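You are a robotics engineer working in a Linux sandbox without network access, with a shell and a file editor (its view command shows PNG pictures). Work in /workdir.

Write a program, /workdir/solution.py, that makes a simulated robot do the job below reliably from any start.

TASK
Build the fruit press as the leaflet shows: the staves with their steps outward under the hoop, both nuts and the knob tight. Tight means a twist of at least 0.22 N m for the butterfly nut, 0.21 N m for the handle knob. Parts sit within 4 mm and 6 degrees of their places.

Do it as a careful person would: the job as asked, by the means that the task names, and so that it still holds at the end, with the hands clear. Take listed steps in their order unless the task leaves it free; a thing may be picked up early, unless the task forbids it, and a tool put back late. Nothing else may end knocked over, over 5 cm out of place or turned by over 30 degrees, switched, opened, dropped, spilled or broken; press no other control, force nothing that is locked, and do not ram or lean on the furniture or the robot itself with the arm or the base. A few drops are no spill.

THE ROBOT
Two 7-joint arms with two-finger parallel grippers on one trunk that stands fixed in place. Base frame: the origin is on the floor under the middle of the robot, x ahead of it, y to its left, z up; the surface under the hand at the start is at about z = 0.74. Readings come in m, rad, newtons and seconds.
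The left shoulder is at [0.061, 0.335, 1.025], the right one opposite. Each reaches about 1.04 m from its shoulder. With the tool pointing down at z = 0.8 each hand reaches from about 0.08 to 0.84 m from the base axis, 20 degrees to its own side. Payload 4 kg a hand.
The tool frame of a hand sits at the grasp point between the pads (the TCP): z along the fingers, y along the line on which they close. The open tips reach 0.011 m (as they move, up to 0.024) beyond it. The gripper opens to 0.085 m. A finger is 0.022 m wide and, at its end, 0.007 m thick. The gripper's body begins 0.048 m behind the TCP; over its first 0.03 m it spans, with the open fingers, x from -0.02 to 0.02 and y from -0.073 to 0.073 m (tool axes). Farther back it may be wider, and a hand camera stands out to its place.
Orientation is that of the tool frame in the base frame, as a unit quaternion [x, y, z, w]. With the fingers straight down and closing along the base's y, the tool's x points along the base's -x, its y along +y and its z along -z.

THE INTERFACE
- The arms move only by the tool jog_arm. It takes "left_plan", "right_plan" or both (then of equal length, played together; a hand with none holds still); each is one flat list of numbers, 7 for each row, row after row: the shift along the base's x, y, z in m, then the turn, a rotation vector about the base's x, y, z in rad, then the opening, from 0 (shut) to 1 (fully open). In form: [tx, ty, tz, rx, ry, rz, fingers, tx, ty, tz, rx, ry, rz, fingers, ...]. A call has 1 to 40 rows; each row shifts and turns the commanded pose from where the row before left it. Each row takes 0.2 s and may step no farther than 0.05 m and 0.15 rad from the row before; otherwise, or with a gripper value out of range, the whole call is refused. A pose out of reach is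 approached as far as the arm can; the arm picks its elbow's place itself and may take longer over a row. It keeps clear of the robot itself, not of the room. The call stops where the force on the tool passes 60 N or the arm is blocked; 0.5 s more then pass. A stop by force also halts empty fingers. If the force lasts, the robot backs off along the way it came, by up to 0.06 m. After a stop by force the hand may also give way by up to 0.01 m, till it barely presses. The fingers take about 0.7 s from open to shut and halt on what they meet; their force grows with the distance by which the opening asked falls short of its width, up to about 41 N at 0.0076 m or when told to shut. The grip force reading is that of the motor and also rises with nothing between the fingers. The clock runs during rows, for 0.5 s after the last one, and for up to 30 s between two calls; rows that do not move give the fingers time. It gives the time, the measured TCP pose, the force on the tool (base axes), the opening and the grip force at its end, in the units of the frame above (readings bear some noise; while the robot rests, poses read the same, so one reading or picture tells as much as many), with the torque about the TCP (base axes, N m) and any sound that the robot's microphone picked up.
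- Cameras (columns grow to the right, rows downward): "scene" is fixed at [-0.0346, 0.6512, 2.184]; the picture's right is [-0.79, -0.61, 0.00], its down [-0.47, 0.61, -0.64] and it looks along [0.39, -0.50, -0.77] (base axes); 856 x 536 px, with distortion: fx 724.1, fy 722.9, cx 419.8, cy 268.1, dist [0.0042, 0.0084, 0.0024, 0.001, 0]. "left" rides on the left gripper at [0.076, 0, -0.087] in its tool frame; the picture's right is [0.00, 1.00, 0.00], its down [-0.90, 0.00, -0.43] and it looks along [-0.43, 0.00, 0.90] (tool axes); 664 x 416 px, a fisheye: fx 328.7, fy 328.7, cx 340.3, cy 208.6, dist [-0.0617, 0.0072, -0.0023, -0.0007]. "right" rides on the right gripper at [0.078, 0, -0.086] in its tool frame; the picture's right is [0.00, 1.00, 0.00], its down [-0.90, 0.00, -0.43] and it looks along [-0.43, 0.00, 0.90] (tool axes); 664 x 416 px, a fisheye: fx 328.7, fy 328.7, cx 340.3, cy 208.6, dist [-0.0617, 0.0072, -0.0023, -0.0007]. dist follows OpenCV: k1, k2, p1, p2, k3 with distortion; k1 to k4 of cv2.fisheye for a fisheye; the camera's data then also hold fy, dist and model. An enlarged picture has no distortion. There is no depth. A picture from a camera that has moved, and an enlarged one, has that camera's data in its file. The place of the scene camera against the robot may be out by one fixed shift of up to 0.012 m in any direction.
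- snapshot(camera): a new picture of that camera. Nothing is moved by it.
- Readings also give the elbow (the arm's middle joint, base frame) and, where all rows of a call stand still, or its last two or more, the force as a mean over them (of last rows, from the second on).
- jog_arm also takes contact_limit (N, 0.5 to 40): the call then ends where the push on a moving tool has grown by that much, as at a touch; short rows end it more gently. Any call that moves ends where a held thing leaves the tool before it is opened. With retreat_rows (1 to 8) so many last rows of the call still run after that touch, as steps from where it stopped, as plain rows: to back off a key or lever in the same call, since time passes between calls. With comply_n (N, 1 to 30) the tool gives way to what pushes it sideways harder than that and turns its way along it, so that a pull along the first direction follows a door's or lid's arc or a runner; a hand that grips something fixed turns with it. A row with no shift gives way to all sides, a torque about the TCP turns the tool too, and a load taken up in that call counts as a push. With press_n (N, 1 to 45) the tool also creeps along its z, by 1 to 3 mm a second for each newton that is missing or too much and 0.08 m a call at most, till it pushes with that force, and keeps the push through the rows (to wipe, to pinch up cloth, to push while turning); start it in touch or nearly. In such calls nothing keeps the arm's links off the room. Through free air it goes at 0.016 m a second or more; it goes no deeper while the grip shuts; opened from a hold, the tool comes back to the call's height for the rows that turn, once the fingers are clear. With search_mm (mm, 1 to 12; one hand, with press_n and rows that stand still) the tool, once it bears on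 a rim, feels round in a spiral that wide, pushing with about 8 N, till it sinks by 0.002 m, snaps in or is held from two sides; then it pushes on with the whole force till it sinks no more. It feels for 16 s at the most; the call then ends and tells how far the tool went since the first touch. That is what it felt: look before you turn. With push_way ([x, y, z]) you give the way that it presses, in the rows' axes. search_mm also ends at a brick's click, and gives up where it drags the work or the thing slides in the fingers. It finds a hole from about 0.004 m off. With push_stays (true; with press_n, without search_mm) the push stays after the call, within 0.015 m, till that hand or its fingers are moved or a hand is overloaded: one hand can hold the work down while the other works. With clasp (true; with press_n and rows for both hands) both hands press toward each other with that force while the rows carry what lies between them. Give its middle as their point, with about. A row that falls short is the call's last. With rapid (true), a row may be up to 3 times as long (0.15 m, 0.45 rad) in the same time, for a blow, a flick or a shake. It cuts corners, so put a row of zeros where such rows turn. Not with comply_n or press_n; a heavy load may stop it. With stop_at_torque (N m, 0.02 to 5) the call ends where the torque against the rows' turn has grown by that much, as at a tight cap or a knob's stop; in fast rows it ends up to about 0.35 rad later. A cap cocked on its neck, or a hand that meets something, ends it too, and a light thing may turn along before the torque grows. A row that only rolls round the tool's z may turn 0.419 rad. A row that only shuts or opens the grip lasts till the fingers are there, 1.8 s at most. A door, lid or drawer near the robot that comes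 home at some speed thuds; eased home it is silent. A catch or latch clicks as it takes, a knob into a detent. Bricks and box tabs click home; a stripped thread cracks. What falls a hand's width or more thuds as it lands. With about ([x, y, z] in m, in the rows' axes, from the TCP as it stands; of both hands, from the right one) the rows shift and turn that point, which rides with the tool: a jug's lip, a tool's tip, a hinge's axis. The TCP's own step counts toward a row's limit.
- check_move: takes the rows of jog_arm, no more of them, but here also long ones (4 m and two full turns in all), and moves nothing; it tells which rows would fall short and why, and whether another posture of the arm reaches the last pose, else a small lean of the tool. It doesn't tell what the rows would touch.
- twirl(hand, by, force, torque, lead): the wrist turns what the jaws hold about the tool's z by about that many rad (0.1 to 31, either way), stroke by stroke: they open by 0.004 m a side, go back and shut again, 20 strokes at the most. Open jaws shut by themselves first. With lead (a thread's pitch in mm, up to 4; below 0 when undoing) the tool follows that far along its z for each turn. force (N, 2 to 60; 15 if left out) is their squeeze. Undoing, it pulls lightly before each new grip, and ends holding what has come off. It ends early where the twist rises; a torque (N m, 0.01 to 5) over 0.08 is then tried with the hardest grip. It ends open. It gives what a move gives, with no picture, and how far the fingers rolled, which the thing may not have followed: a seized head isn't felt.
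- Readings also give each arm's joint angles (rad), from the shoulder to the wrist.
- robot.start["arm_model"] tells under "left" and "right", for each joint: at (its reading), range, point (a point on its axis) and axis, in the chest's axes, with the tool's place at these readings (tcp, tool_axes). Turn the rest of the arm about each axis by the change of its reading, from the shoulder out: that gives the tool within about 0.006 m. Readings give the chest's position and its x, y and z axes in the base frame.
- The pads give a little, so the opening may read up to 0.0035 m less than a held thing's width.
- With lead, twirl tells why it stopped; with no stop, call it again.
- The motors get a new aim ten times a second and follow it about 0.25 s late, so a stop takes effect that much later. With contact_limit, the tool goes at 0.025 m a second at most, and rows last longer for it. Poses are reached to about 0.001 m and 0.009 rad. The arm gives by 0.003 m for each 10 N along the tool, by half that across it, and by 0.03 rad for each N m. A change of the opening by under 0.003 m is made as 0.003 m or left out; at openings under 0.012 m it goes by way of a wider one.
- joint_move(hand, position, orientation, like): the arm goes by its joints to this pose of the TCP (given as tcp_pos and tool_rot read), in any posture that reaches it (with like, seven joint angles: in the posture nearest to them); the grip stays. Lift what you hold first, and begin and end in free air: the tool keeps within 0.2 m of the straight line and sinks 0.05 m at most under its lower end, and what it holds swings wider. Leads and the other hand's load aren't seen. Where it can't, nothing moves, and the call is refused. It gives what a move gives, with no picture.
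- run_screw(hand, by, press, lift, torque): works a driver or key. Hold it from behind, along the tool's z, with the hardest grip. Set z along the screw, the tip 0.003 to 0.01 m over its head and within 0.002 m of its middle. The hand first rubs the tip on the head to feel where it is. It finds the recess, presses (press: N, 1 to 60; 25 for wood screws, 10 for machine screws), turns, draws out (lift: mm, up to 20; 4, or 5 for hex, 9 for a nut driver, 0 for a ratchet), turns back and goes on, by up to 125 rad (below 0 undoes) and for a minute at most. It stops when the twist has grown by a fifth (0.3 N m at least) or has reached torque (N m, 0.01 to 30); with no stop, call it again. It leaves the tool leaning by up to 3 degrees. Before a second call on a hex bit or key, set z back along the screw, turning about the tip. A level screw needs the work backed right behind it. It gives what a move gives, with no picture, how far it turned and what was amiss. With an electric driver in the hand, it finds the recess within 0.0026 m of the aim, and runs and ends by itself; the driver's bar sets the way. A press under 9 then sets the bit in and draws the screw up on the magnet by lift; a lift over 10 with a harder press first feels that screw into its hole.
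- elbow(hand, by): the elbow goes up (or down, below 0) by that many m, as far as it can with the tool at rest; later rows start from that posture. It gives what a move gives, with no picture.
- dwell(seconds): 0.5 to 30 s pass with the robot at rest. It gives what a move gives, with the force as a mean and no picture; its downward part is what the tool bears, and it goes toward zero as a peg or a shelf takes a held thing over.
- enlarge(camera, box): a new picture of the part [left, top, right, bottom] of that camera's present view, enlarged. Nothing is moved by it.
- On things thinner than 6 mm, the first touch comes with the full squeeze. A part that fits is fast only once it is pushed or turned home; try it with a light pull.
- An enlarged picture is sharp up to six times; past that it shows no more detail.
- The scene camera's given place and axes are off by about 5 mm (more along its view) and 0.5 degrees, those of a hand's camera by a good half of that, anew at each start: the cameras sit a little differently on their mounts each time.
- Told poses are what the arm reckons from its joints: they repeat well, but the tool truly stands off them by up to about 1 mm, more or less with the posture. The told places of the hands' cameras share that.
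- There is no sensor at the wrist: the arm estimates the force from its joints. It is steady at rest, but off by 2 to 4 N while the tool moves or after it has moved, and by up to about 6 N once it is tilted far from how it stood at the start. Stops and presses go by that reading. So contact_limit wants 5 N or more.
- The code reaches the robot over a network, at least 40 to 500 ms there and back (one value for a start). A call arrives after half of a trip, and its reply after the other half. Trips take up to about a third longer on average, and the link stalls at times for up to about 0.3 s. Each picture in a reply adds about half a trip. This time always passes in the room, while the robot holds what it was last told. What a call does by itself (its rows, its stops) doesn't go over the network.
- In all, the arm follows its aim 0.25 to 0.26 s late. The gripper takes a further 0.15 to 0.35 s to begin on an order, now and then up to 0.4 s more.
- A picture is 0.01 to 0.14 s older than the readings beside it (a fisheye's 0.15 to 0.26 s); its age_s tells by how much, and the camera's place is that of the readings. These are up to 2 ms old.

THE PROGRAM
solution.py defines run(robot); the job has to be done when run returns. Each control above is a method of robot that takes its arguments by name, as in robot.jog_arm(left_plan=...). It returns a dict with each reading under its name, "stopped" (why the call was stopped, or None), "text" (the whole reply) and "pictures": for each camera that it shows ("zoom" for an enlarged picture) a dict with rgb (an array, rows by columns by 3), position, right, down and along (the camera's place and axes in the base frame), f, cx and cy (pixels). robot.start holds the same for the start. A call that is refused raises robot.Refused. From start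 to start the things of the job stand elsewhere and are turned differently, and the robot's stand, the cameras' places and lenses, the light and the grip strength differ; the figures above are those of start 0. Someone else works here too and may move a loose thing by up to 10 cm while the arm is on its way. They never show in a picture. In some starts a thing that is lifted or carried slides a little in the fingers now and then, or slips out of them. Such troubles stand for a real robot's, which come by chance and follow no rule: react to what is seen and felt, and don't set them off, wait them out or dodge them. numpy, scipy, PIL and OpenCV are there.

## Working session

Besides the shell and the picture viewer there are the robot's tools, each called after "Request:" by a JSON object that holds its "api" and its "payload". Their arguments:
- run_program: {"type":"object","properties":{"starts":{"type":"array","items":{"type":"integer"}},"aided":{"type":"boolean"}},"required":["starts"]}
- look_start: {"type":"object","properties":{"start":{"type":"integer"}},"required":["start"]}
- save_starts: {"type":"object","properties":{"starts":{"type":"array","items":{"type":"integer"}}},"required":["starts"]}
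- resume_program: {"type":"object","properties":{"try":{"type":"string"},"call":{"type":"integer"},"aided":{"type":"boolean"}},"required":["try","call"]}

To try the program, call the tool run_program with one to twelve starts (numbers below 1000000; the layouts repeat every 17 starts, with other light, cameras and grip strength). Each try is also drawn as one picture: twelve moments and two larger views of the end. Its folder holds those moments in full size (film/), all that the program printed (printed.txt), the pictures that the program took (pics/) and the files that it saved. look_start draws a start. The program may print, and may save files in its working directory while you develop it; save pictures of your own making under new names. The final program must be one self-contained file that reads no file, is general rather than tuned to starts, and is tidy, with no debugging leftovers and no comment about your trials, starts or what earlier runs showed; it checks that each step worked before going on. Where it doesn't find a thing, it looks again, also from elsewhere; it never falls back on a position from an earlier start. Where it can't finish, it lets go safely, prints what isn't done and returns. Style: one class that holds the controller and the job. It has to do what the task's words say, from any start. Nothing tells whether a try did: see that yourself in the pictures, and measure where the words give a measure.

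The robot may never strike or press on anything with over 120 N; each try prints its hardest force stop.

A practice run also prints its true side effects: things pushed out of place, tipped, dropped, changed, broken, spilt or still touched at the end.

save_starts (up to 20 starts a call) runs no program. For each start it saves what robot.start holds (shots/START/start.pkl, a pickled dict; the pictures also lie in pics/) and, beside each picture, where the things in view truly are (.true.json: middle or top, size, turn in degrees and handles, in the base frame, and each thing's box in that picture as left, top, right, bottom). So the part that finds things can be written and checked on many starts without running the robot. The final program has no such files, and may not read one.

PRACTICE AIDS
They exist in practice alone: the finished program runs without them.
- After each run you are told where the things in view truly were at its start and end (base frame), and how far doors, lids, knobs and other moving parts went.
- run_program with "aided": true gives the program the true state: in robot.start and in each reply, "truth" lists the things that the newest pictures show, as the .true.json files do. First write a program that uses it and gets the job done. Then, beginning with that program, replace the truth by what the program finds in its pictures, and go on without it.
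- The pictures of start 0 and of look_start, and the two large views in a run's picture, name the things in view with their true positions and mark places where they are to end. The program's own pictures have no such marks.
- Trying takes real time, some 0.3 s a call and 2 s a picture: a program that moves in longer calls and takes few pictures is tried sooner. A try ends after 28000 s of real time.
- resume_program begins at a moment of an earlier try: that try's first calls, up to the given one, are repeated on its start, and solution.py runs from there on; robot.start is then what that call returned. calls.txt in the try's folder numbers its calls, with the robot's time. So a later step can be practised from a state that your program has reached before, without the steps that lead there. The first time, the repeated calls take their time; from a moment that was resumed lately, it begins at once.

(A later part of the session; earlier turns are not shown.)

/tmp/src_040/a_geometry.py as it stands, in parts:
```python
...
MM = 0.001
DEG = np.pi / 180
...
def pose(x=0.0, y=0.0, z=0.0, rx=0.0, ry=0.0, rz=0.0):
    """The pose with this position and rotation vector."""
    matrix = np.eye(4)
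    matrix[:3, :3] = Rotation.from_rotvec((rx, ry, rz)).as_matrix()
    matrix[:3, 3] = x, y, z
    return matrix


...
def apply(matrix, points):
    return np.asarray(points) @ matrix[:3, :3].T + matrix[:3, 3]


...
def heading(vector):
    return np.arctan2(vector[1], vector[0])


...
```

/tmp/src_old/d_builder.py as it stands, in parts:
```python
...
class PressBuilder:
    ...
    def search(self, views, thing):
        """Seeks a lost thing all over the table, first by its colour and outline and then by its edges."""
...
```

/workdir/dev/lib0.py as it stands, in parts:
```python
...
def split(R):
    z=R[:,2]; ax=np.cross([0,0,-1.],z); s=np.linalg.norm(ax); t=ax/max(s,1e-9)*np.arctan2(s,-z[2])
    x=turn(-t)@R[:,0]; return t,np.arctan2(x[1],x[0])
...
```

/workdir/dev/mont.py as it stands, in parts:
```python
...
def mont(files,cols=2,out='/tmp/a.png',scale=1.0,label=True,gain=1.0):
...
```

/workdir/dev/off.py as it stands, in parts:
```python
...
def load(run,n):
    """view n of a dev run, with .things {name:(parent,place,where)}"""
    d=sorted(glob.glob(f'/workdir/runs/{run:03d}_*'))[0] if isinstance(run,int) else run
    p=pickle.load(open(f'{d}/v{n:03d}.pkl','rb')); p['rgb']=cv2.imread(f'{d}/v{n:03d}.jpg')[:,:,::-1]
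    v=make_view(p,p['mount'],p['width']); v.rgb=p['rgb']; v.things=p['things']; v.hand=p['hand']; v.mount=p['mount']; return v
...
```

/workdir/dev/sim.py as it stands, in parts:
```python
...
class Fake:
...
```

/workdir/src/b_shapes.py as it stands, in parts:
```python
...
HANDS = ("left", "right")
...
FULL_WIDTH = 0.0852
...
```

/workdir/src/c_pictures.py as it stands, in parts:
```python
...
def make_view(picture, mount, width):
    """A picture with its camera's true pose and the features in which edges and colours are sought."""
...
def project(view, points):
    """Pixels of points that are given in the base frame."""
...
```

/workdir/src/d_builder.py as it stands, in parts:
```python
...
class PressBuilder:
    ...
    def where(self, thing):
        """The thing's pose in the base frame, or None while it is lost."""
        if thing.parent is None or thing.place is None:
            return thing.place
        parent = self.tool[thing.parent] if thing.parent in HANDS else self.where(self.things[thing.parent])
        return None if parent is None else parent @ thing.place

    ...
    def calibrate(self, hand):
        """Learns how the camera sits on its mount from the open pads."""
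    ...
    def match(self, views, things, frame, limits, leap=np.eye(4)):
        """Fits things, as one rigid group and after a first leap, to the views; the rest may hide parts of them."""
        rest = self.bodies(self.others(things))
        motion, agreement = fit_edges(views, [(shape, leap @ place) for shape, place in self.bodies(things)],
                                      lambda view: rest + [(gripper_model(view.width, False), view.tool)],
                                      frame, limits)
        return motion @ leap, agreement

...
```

View /tmp/a.png

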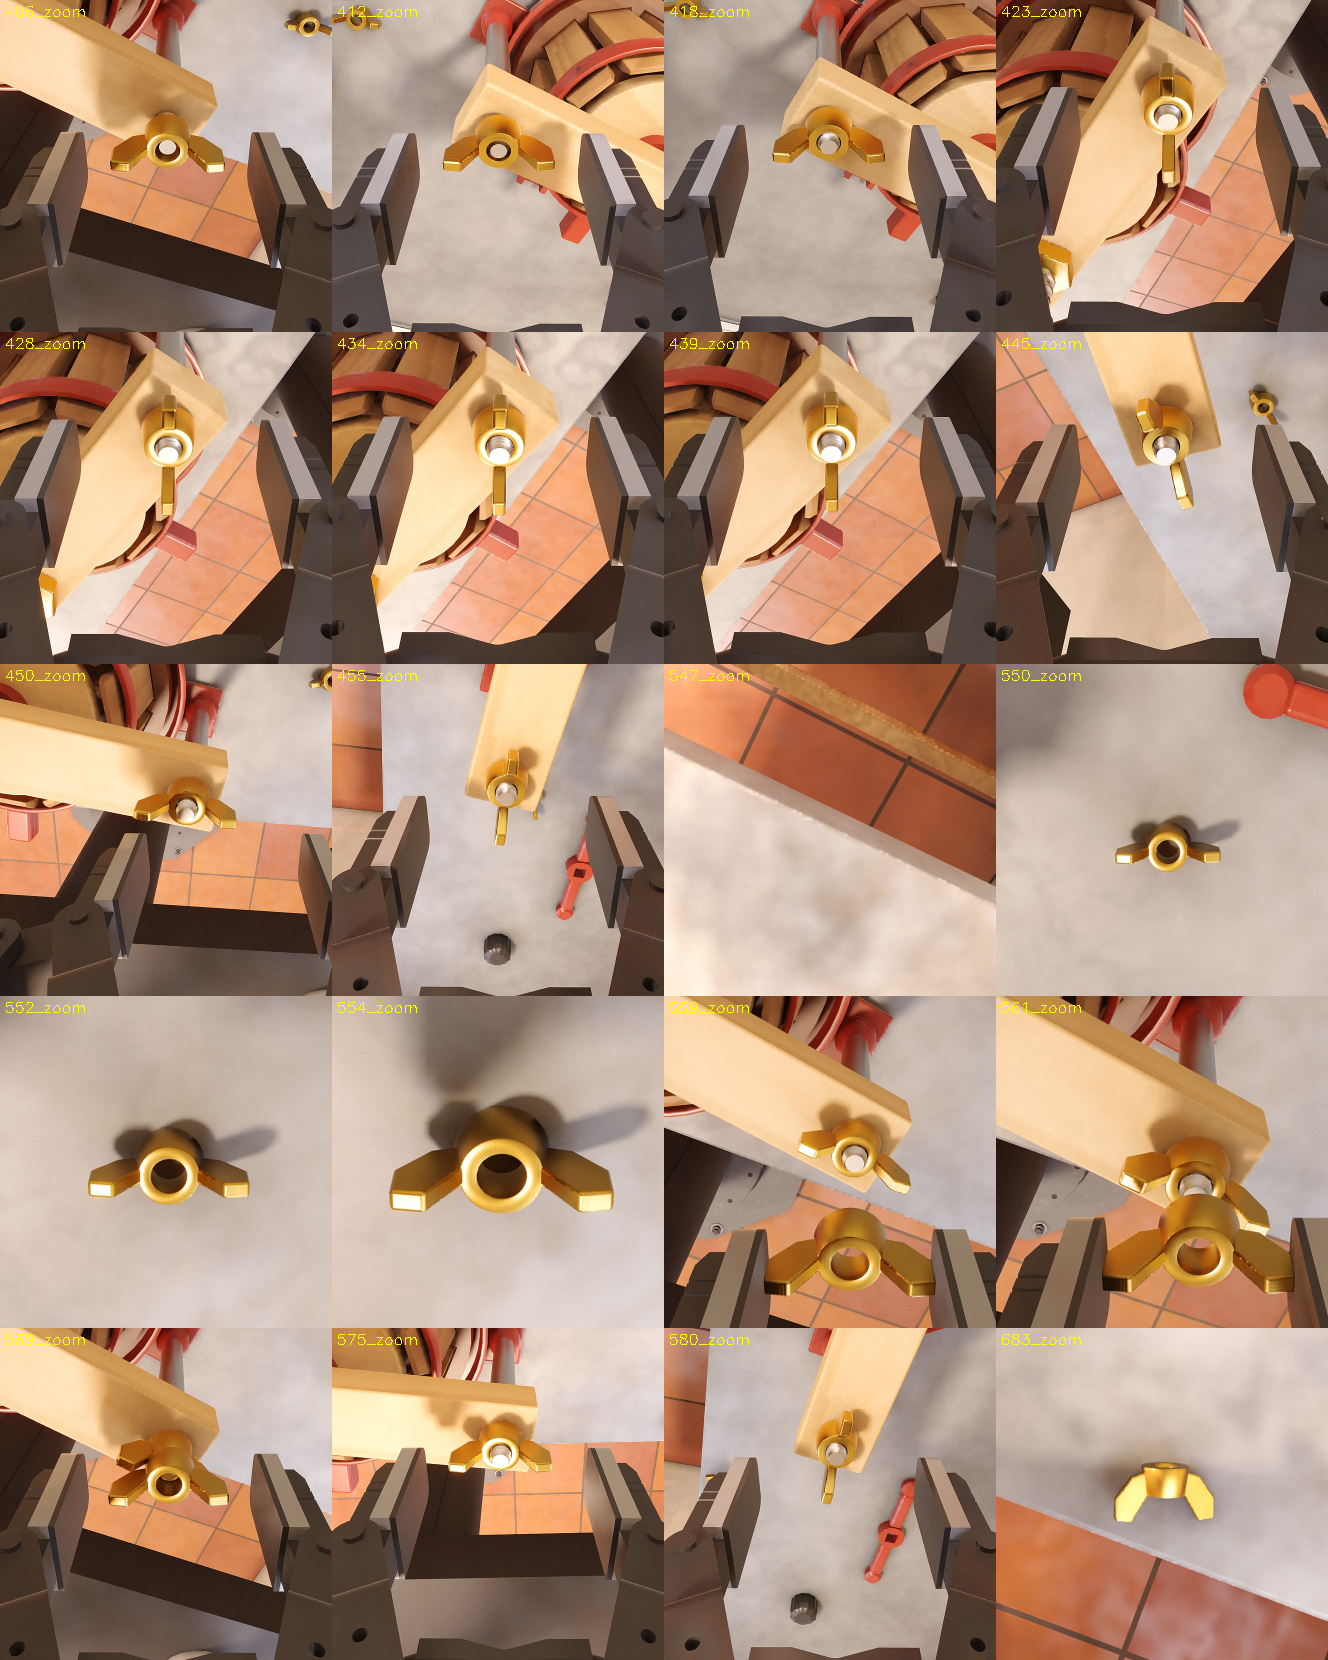

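```bash
cd /workdir/dev; cat > fin.py <<'E'
"""offline access to the pictures of final-build runs"""
from sim import *
import json,glob
class T(PressBuilder):
    def debug(s,*a): pass
def raw(d,n):
    f=glob.glob(f'{d}/pics/{n:03d}_*.png')[0]; p=json.load(open(f[:-3]+'json')); p['rgb']=cv2.imread(f)[:,:,::-1].copy(); return p
def fview(d,n,mount,width):
    p=raw(d,n); v=make_view(p,mount,width); v.rgb=p['rgb']; return v
def mounts(d):
    ns=sorted(int(f.split('/')[-1][:3]) for f in glob.glob(d+'/pics/???_zoom.png'))[:6]
    b=T(Fake()); it=iter(ns)
    def picture(hand,points=None):
        v=fview(d,next(it),b.mount[hand],FULL_WIDTH); b.tool[hand]=v.tool; return v
    b.picture=picture
    for h in HANDS: b.calibrate(h)
    return b.mount
E
cat > t5.py <<'E'
from fin import *
d='../runs/041_start84'; M=mounts(d)
for n in (397,399,406,412,418,423,428,434,439,445,450,455,559,561,569,575,580):
    v=fview(d,n,M['right'],.055); print(n,(v.tool[:3,3]*1000).round(1).tolist(),round(heading(v.tool[:3,0])/DEG,1),round(np.arccos(-v.tool[2,2])/DEG,1))
d='../runs/041_start83'; M=mounts(d)
for n in sorted(int(f.split('/')[-1][:3]) for f in glob.glob(d+'/pics/???_zoom.png')):
  if 315<n<480:
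    v=fview(d,n,M['right'],.055); print(n,(v.tool[:3,3]*1000).round(1).tolist(),round(heading(v.tool[:3,0])/DEG,1),round(np.arccos(-v.tool[2,2])/DEG,1))
E
python3 t5.py; sed -n 358,406p ../runs/041_start84/calls.txt | tr '\n' ';'
```

```text
397 [426.0, -149.8, 994.6] 22.5 0.2
399 [426.6, -147.0, 964.4] 22.0 0.5
406 [425.0, -148.0, 940.2] 21.9 0.2
412 [427.6, -147.3, 937.5] -158.9 0.8
418 [426.9, -147.5, 935.5] -157.5 0.4
423 [425.5, -146.1, 929.6] -66.0 0.3
428 [425.0, -145.9, 928.8] -61.9 0.3
434 [425.2, -146.2, 928.0] -59.5 0.0
439 [424.9, -146.2, 928.0] -57.3 0.2
445 [425.0, -148.9, 931.1] 66.3 0.3
450 [413.7, -162.5, 944.0] 6.2 1.7
455 [426.1, -149.6, 946.2] 96.9 0.1
559 [426.2, -146.0, 997.7] 22.3 0.4
561 [426.3, -148.0, 965.6] 22.3 0.3
569 [427.0, -147.5, 940.9] 22.0 0.7
575 [426.1, -149.8, 943.3] -1.9 0.2
580 [426.1, -149.4, 948.2] 101.8 0.2
316 [416.9, 93.2, 806.7] 30.3 0.2
321 [495.4, -115.3, 1000.0] 26.9 0.2
324 [494.8, -114.4, 961.9] 26.9 0.2
331 [495.2, -114.8, 941.9] 26.4 0.6
337 [496.0, -113.8, 939.4] -152.5 0.3
343 [495.6, -113.6, 935.6] -152.5 0.7
348 [495.7, -114.3, 932.1] -59.5 0.1
354 [495.6, -114.5, 930.8] -56.8 0.2
359 [495.6, -114.5, 930.4] -54.5 0.4
365 [495.0, -113.8, 929.7] -52.1 0.5
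370 [495.4, -114.7, 934.0] 70.0 0.2
376 [495.6, -114.7, 932.7] 62.0 0.3
381 [495.7, -114.3, 932.8] 56.8 0.1
386 [495.6, -114.4, 932.2] 52.8 0.3
392 [495.9, -114.4, 932.5] 50.8 0.1
397 [495.7, -114.2, 932.8] 48.6 0.1
403 [495.3, -114.5, 932.5] 46.1 0.2
408 [495.6, -114.7, 932.7] 44.5 0.2
413 [495.5, -114.6, 932.1] 43.6 0.2
419 [495.4, -114.6, 931.9] 43.1 0.3
424 [495.4, -115.2, 932.1] 42.4 0.4
429 [495.6, -114.9, 932.7] 40.8 0.4
435 [495.6, -114.8, 932.1] 39.8 0.2
462 [496.4, -115.4, 938.0] -51.2 0.2
467 [496.4, -114.6, 931.3] 39.0 0.3
472 [496.6, -114.8, 932.7] 39.4 0.2
478 [497.7, -114.1, 932.3] 39.0 0.4
358 758.3 s jog_arm;359 758.7 s enlarge;360 760.6 s jog_arm;361 762.8 s jog_arm;362 816.8 s twirl;363 817.9 s jog_arm;364 818.3 s enlarge;365 825.2 s jog_arm;366 827.2 s jog_arm;367 879.8 s twirl;368 880.9 s jog_arm;369 881.3 s enlarge;370 890.3 s jog_arm;371 892.2 s jog_arm;372 901.5 s twirl;373 903.3 s jog_arm;374 903.7 s enlarge;375 910.5 s jog_arm;376 912.2 s jog_arm;377 921.5 s twirl;378 923.3 s jog_arm;379 923.7 s enlarge;380 930.5 s jog_arm;381 932.4 s jog_arm;382 941.8 s twirl;383 943.3 s jog_arm;384 943.7 s enlarge;385 950.5 s jog_arm;386 952.2 s jog_arm;387 961.5 s twirl;388 963.3 s jog_arm;389 963.7 s enlarge;390 970.5 s jog_arm;391 972.2 s jog_arm;392 987.8 s twirl;393 989.3 s jog_arm;394 989.7 s enlarge;395 993.6 s jog_arm;396 995.6 s jog_arm;397 1021.2 s twirl;398 1023.0 s jog_arm;399 1023.4 s enlarge;400 1027.8 s jog_arm;401 1029.8 s jog_arm;402 1032.2 s twirl;403 1033.9 s jog_arm;404 1034.3 s enlarge;405 1035.8 s jog_arm;406 1036.9 s jog_arm;
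```

```bash
cd /workdir; for d in runs/040_start{52,63,67,70,71,72}; do echo $d; grep -E "stud gap|fingers rolled|FIT (nut|knob)" $d/log.txt | sed -E 's/ +stud gap ([-0-9.]+) ([0-9]+) ([0-9]+) yaw ([-0-9.]+)/g\1 y\4/; s/ +TEXT fingers rolled: ([0-9.]+) \| strokes: [0-9]+/r\1/; s/ \| stopped.*/S/; s/ +FIT/\nFIT/' | tr '\n' ' ' | sed 's/FIT/\n FIT/g'; echo; done
```

```text
runs/040_start52
 
 FIT nut 1 right 0.1 g7.9 y2.102 r12.566 g5.3 y2.11 r12.566 g2.9 y2.11 r3.107 g2.1 y-0.989 r3.107 g1.3 y2.206 r3.107 g0.7 y-0.893 r3.107 g0.0 y2.288 r1.449S g0.6 y1.686 r0.384S g0.6 y1.609  
 FIT nut 2 right 0.07 g8.5 y2.095 r12.566 g5.0 y-1.044 r12.566 g2.3 y2.094 r3.107 g2.9 y-1.007 r3.107 g2.2 y2.195 r3.107 g1.8 y-0.898 r3.107 g1.1 y2.291 r1.449S g1.4 y1.71 r0.367S g1.4 y1.595  
 FIT knob right 0.06 g7.4 y0.53 r12.566 g5.0 y-2.647 r12.566 g2.4 y0.464 r12.566 g-0.1 y-2.696 r0.017S g-0.4 y-2.851 r0.367S g-0.4 y2.866 
runs/040_start63
 
 FIT nut 2 left 0.14 g5.4 y0.658 r12.566 g5.3 y-2.374 r12.566 g2.9 y0.764 r3.107 g0.4 y-2.315 r3.107 g-1.0 y0.873 r3.107 g-1.3 y-2.219 r3.107 g-1.7 y0.966 r1.449S g0.4 y0.373 r0.367S g0.4 y0.259  
 FIT nut 1 right 1.41 g8.8 y2.087 r12.566 g6.4 y2.085 r12.566 g3.9 y2.082 r12.566 g1.4 y2.077 r1.03S g2.0 y1.681 r0.367S g2.3 y1.568 r0.384S g2.0 y1.482 r0.367S g1.8 y1.413  
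 FIT knob right 0.06 g7.8 y0.524 r12.566 g5.3 y-2.607 r12.566 g2.7 y0.555 r12.566 g0.3 y-2.575 r0.367S g-0.3 y-2.863 r3.107 g0.1 y0.254 r0.192S g-0.1 y0.244 
runs/040_start67
 
 FIT nut 1 right 1.16 g5.9 y0.654 r12.566 g5.1 y0.597 r12.566 g3.0 y-2.627 r3.107 g0.8 y0.589 r3.107 g-0.4 y-2.533 r3.107 g-1.0 y0.658 r3.107 g-1.5 y-2.411 r1.449S g1.9 y-2.986 r0.384S g2.1 y-3.012 r1.03S g1.5 y-3.101  
 FIT nut 2 right 0.03 g7.9 y1.065 r12.566 g5.9 y-2.085 r12.566 g3.3 y1.046 r3.107 g1.2 y-2.051 r3.107 g0.5 y1.143 r3.107 g-0.1 y-1.924 r3.107 g-0.3 y1.246 r1.449S g1.1 y0.7 r0.384S g0.6 y0.555  
 FIT knob right 0.02 g7.7 y-0.541 r12.566 g4.1 y3.077 r12.566 g1.7 y0.014 r12.566 g-0.7 y-2.654 r0.367S g0.2 y-2.867 r0.017S g0.2 y-2.892 
runs/040_start70
 
 FIT nut 1 right 0.16 g7.6 y-0.773 r12.566 g5.4 y-0.782 r12.566 g3.3 y-0.766 r3.107 g2.4 y2.426 r3.107 g1.6 y-0.66 r3.107 g1.1 y2.532 r3.107 g0.3 y-0.545 r1.449S g0.9 y-1.197 r0.384S g1.1 y-1.33  
 FIT nut 2 left 0.05 g8.0 y-2.025 r12.566 g6.1 y1.055 r12.566 g3.1 y-2.083 r3.107 g1.8 y1.109 r3.107 g1.0 y-1.993 r3.107 g0.6 y1.218 r3.107 g-0.2 y-1.859 r1.449S g1.7 y-2.785 r0.192S g1.3 y-2.576  
 FIT knob right 0.03 g7.8 y-2.618 r12.566 g4.2 y0.56 r12.566 g1.8 y-2.55 r12.566 g-0.5 y0.625 r0.192S g-0.4 y0.316 r0.035S g0.3 y0.338 
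runs/040_start71
 
 FIT nut 1 right 0.1 g7.0 y-0.008 r12.566 g5.2 y3.113 r12.566 g2.6 y-0.012 r3.107 g2.3 y-3.112 r3.107 g1.8 y0.079 r3.107 g1.0 y-3.006 r3.107 g0.7 y0.161 r1.431S g0.5 y-0.398 r0.367S g0.1 y-0.519  
 FIT nut 2 right 0.38 g8.0 y-2.632 r12.566 g5.6 y0.53 r12.566 g3.0 y-2.61 r3.107 g3.8 y0.562 r9.774S g0.6 y0.172 r0.384S g0.7 y0.032  
 FIT knob right 0.07 g7.3 y-1.045 r12.566 g4.7 y2.128 r12.566 g2.2 y-0.988 r12.566 g-0.3 y2.185 r0.192S g0.2 y1.89 r0.017S g-0.2 y1.814 
runs/040_start72
 
 FIT nut 1 right 0.15 g6.5 y2.607 r12.566 g5.0 y-0.514 r12.566 g2.6 y2.633 r3.107 g2.2 y-0.447 r3.107 g1.5 y2.746 r3.107 g1.1 y-0.33 r3.107 g0.8 y2.864 r1.449S g0.1 y2.213 r0.367S g0.3 y2.102  
 FIT nut 2 left 0.05 g7.2 y1.316 r12.566 g6.2 y-1.841 r12.566 g3.8 y1.309 r12.566 g1.3 y-1.837 r1.03S g0.1 y-2.208 r0.367S g0.0 y-2.34  
 FIT knob left 0.03 g7.8 y0.53 r12.566 g4.7 y-2.574 r12.566 g2.3 y0.602 r12.566 g0.2 y-2.518 r3.107 g0.1 y0.854 r3.107 g0.0 y-2.292 r3.107 g0.7 y0.839 r3.107 g0.1 y-2.305 r0.035S g-0.2 y-2.316 r0.017S g-0.2 y-2.316 
```

```bash
cd /workdir/dev; cat > studset.py <<'E'
from fin import *
import re
def cases(d):
    out=[]; v=None; tot=0; stop=False; name=None; seq=[]
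    for l in open(d+'/log.txt'):
        if m:=re.match(r'    FIT ((nut \d)|knob)',l): name=m[1]; seq=[]; out.append(seq)
        elif m:=re.match(r'    v(\d+) fit',l): v=int(m[1])
        elif m:=re.match(r'    stud gap (\S+) \d+ \d+ yaw (\S+)',l): seq.append(Record(d=d,n=v,name=name,old=float(m[1]),yaw=float(m[2]),rolled=0,stop=False))
        elif (m:=re.search(r'fingers rolled: ([\d.]+)',l)) and seq: seq[-1].rolled=float(m[1]); seq[-1].stop='torque' in l
    res=[]
    for seq in out:
        tot=0
        for c in seq: c.true=max(0,(38.0-tot)/2/np.pi*1.25); tot+=c.rolled; res.append(c)
    return res
def setup(c):
    v=load(c.d,c.n); b=T(Fake())
    for k,t in v.things.items(): b.things[k].parent,b.things[k].place=t[:2]
    b.tool[v.hand]=v.tool; th=b.things[c.name]; z=(162 if th.kind=='nut' else 200.3)*MM
    th.seat=pose(*th.place[:2,3],z); b.picture=lambda *a: v
    return b,v,th
ALL=[c for d in sorted(glob.glob('../runs/040_*')+glob.glob('../runs/036_*')) for c in cases(d)]
if __name__=='__main__':
    for kind in ('nut','knob'):
        e=np.array([c.old-c.true for c in ALL if c.name.startswith(kind)]); print(kind,len(e),e.mean(),e.std(),np.percentile(e,[0,2,98,100]))
    ims=[]
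    for c in [c for c in ALL if c.d.endswith(('67','72')) and c.name!='knob'][::3][:12]:
        im=cv2.imread(f'{c.d}/o{c.n:03d}.jpg'); b,v,th=setup(c); u=project(v,apply(b.where(th),[[0,0,.01]]))[0].astype(int); u=np.clip(u,130,530)
        ims.append(im[u[1]-130:u[1]+130,u[0]-130:u[0]+130])
    mont(ims,4,scale=1.3)
E
python3 studset.py
```

```text
nut 366 0.35761187754052487 0.8112856982338593 [-2.32 -1.72  2.03  2.7 ]
knob 137 -0.2029849703612693 0.3500443653432021 [-0.96 -0.86  0.51  0.7 ]
```

View /tmp/a.png

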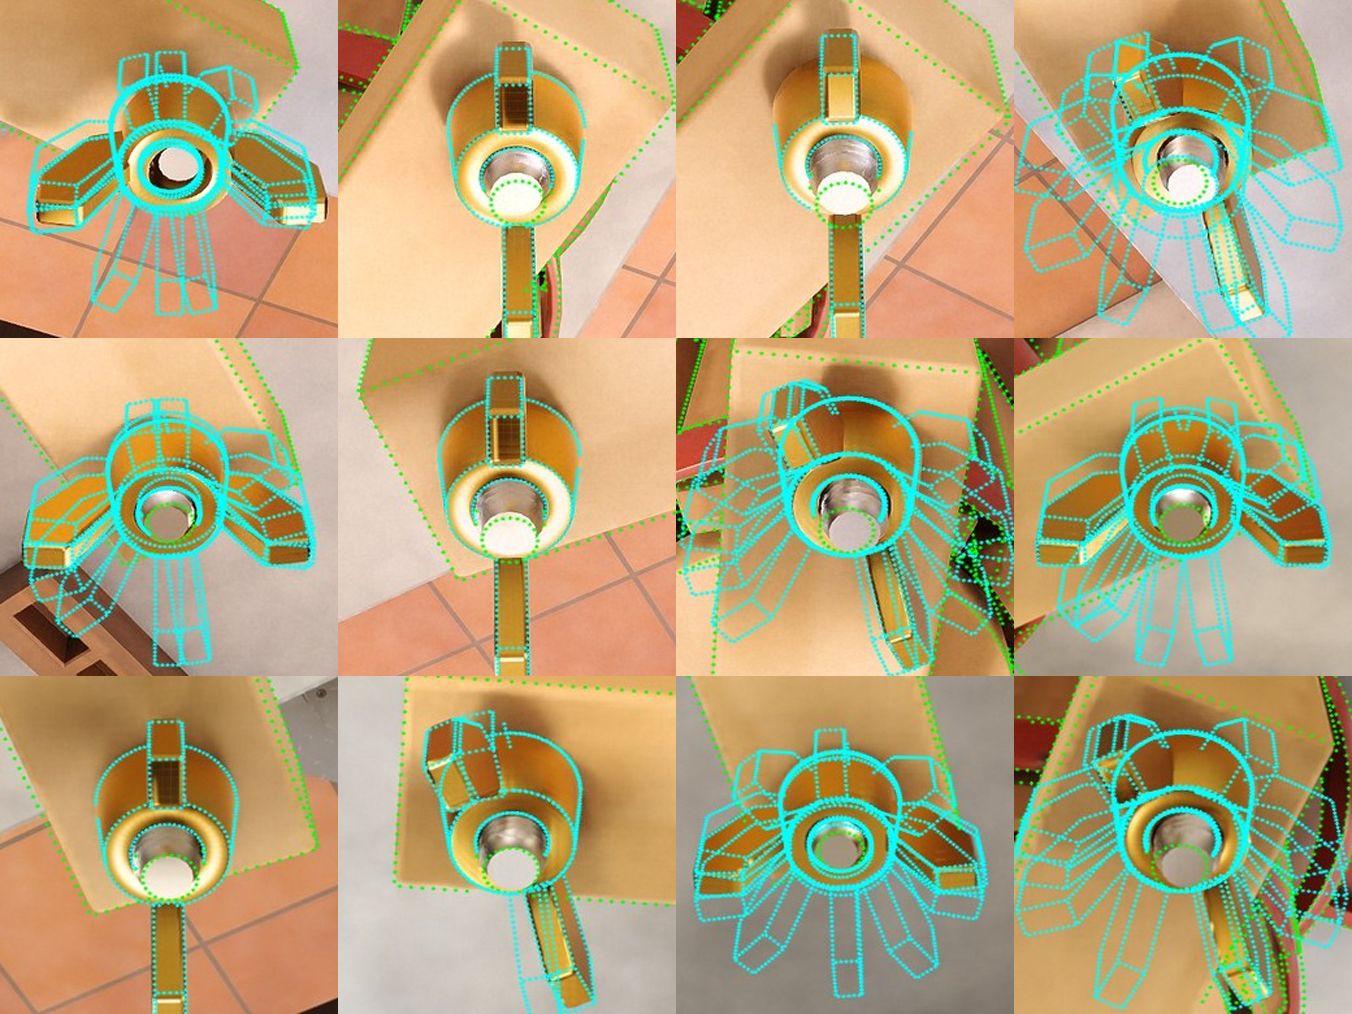

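```bash
cd /workdir; wc -l src/*.py; ls runs | tail -5; diff <(cat /tmp/solution_041.py) solution.py && echo same
```

```text
  177 src/a_geometry.py
  276 src/b_shapes.py
  294 src/c_pictures.py
  927 src/d_builder.py
 1674 total
041_start80
041_start81
041_start82
041_start83
041_start84
same
```

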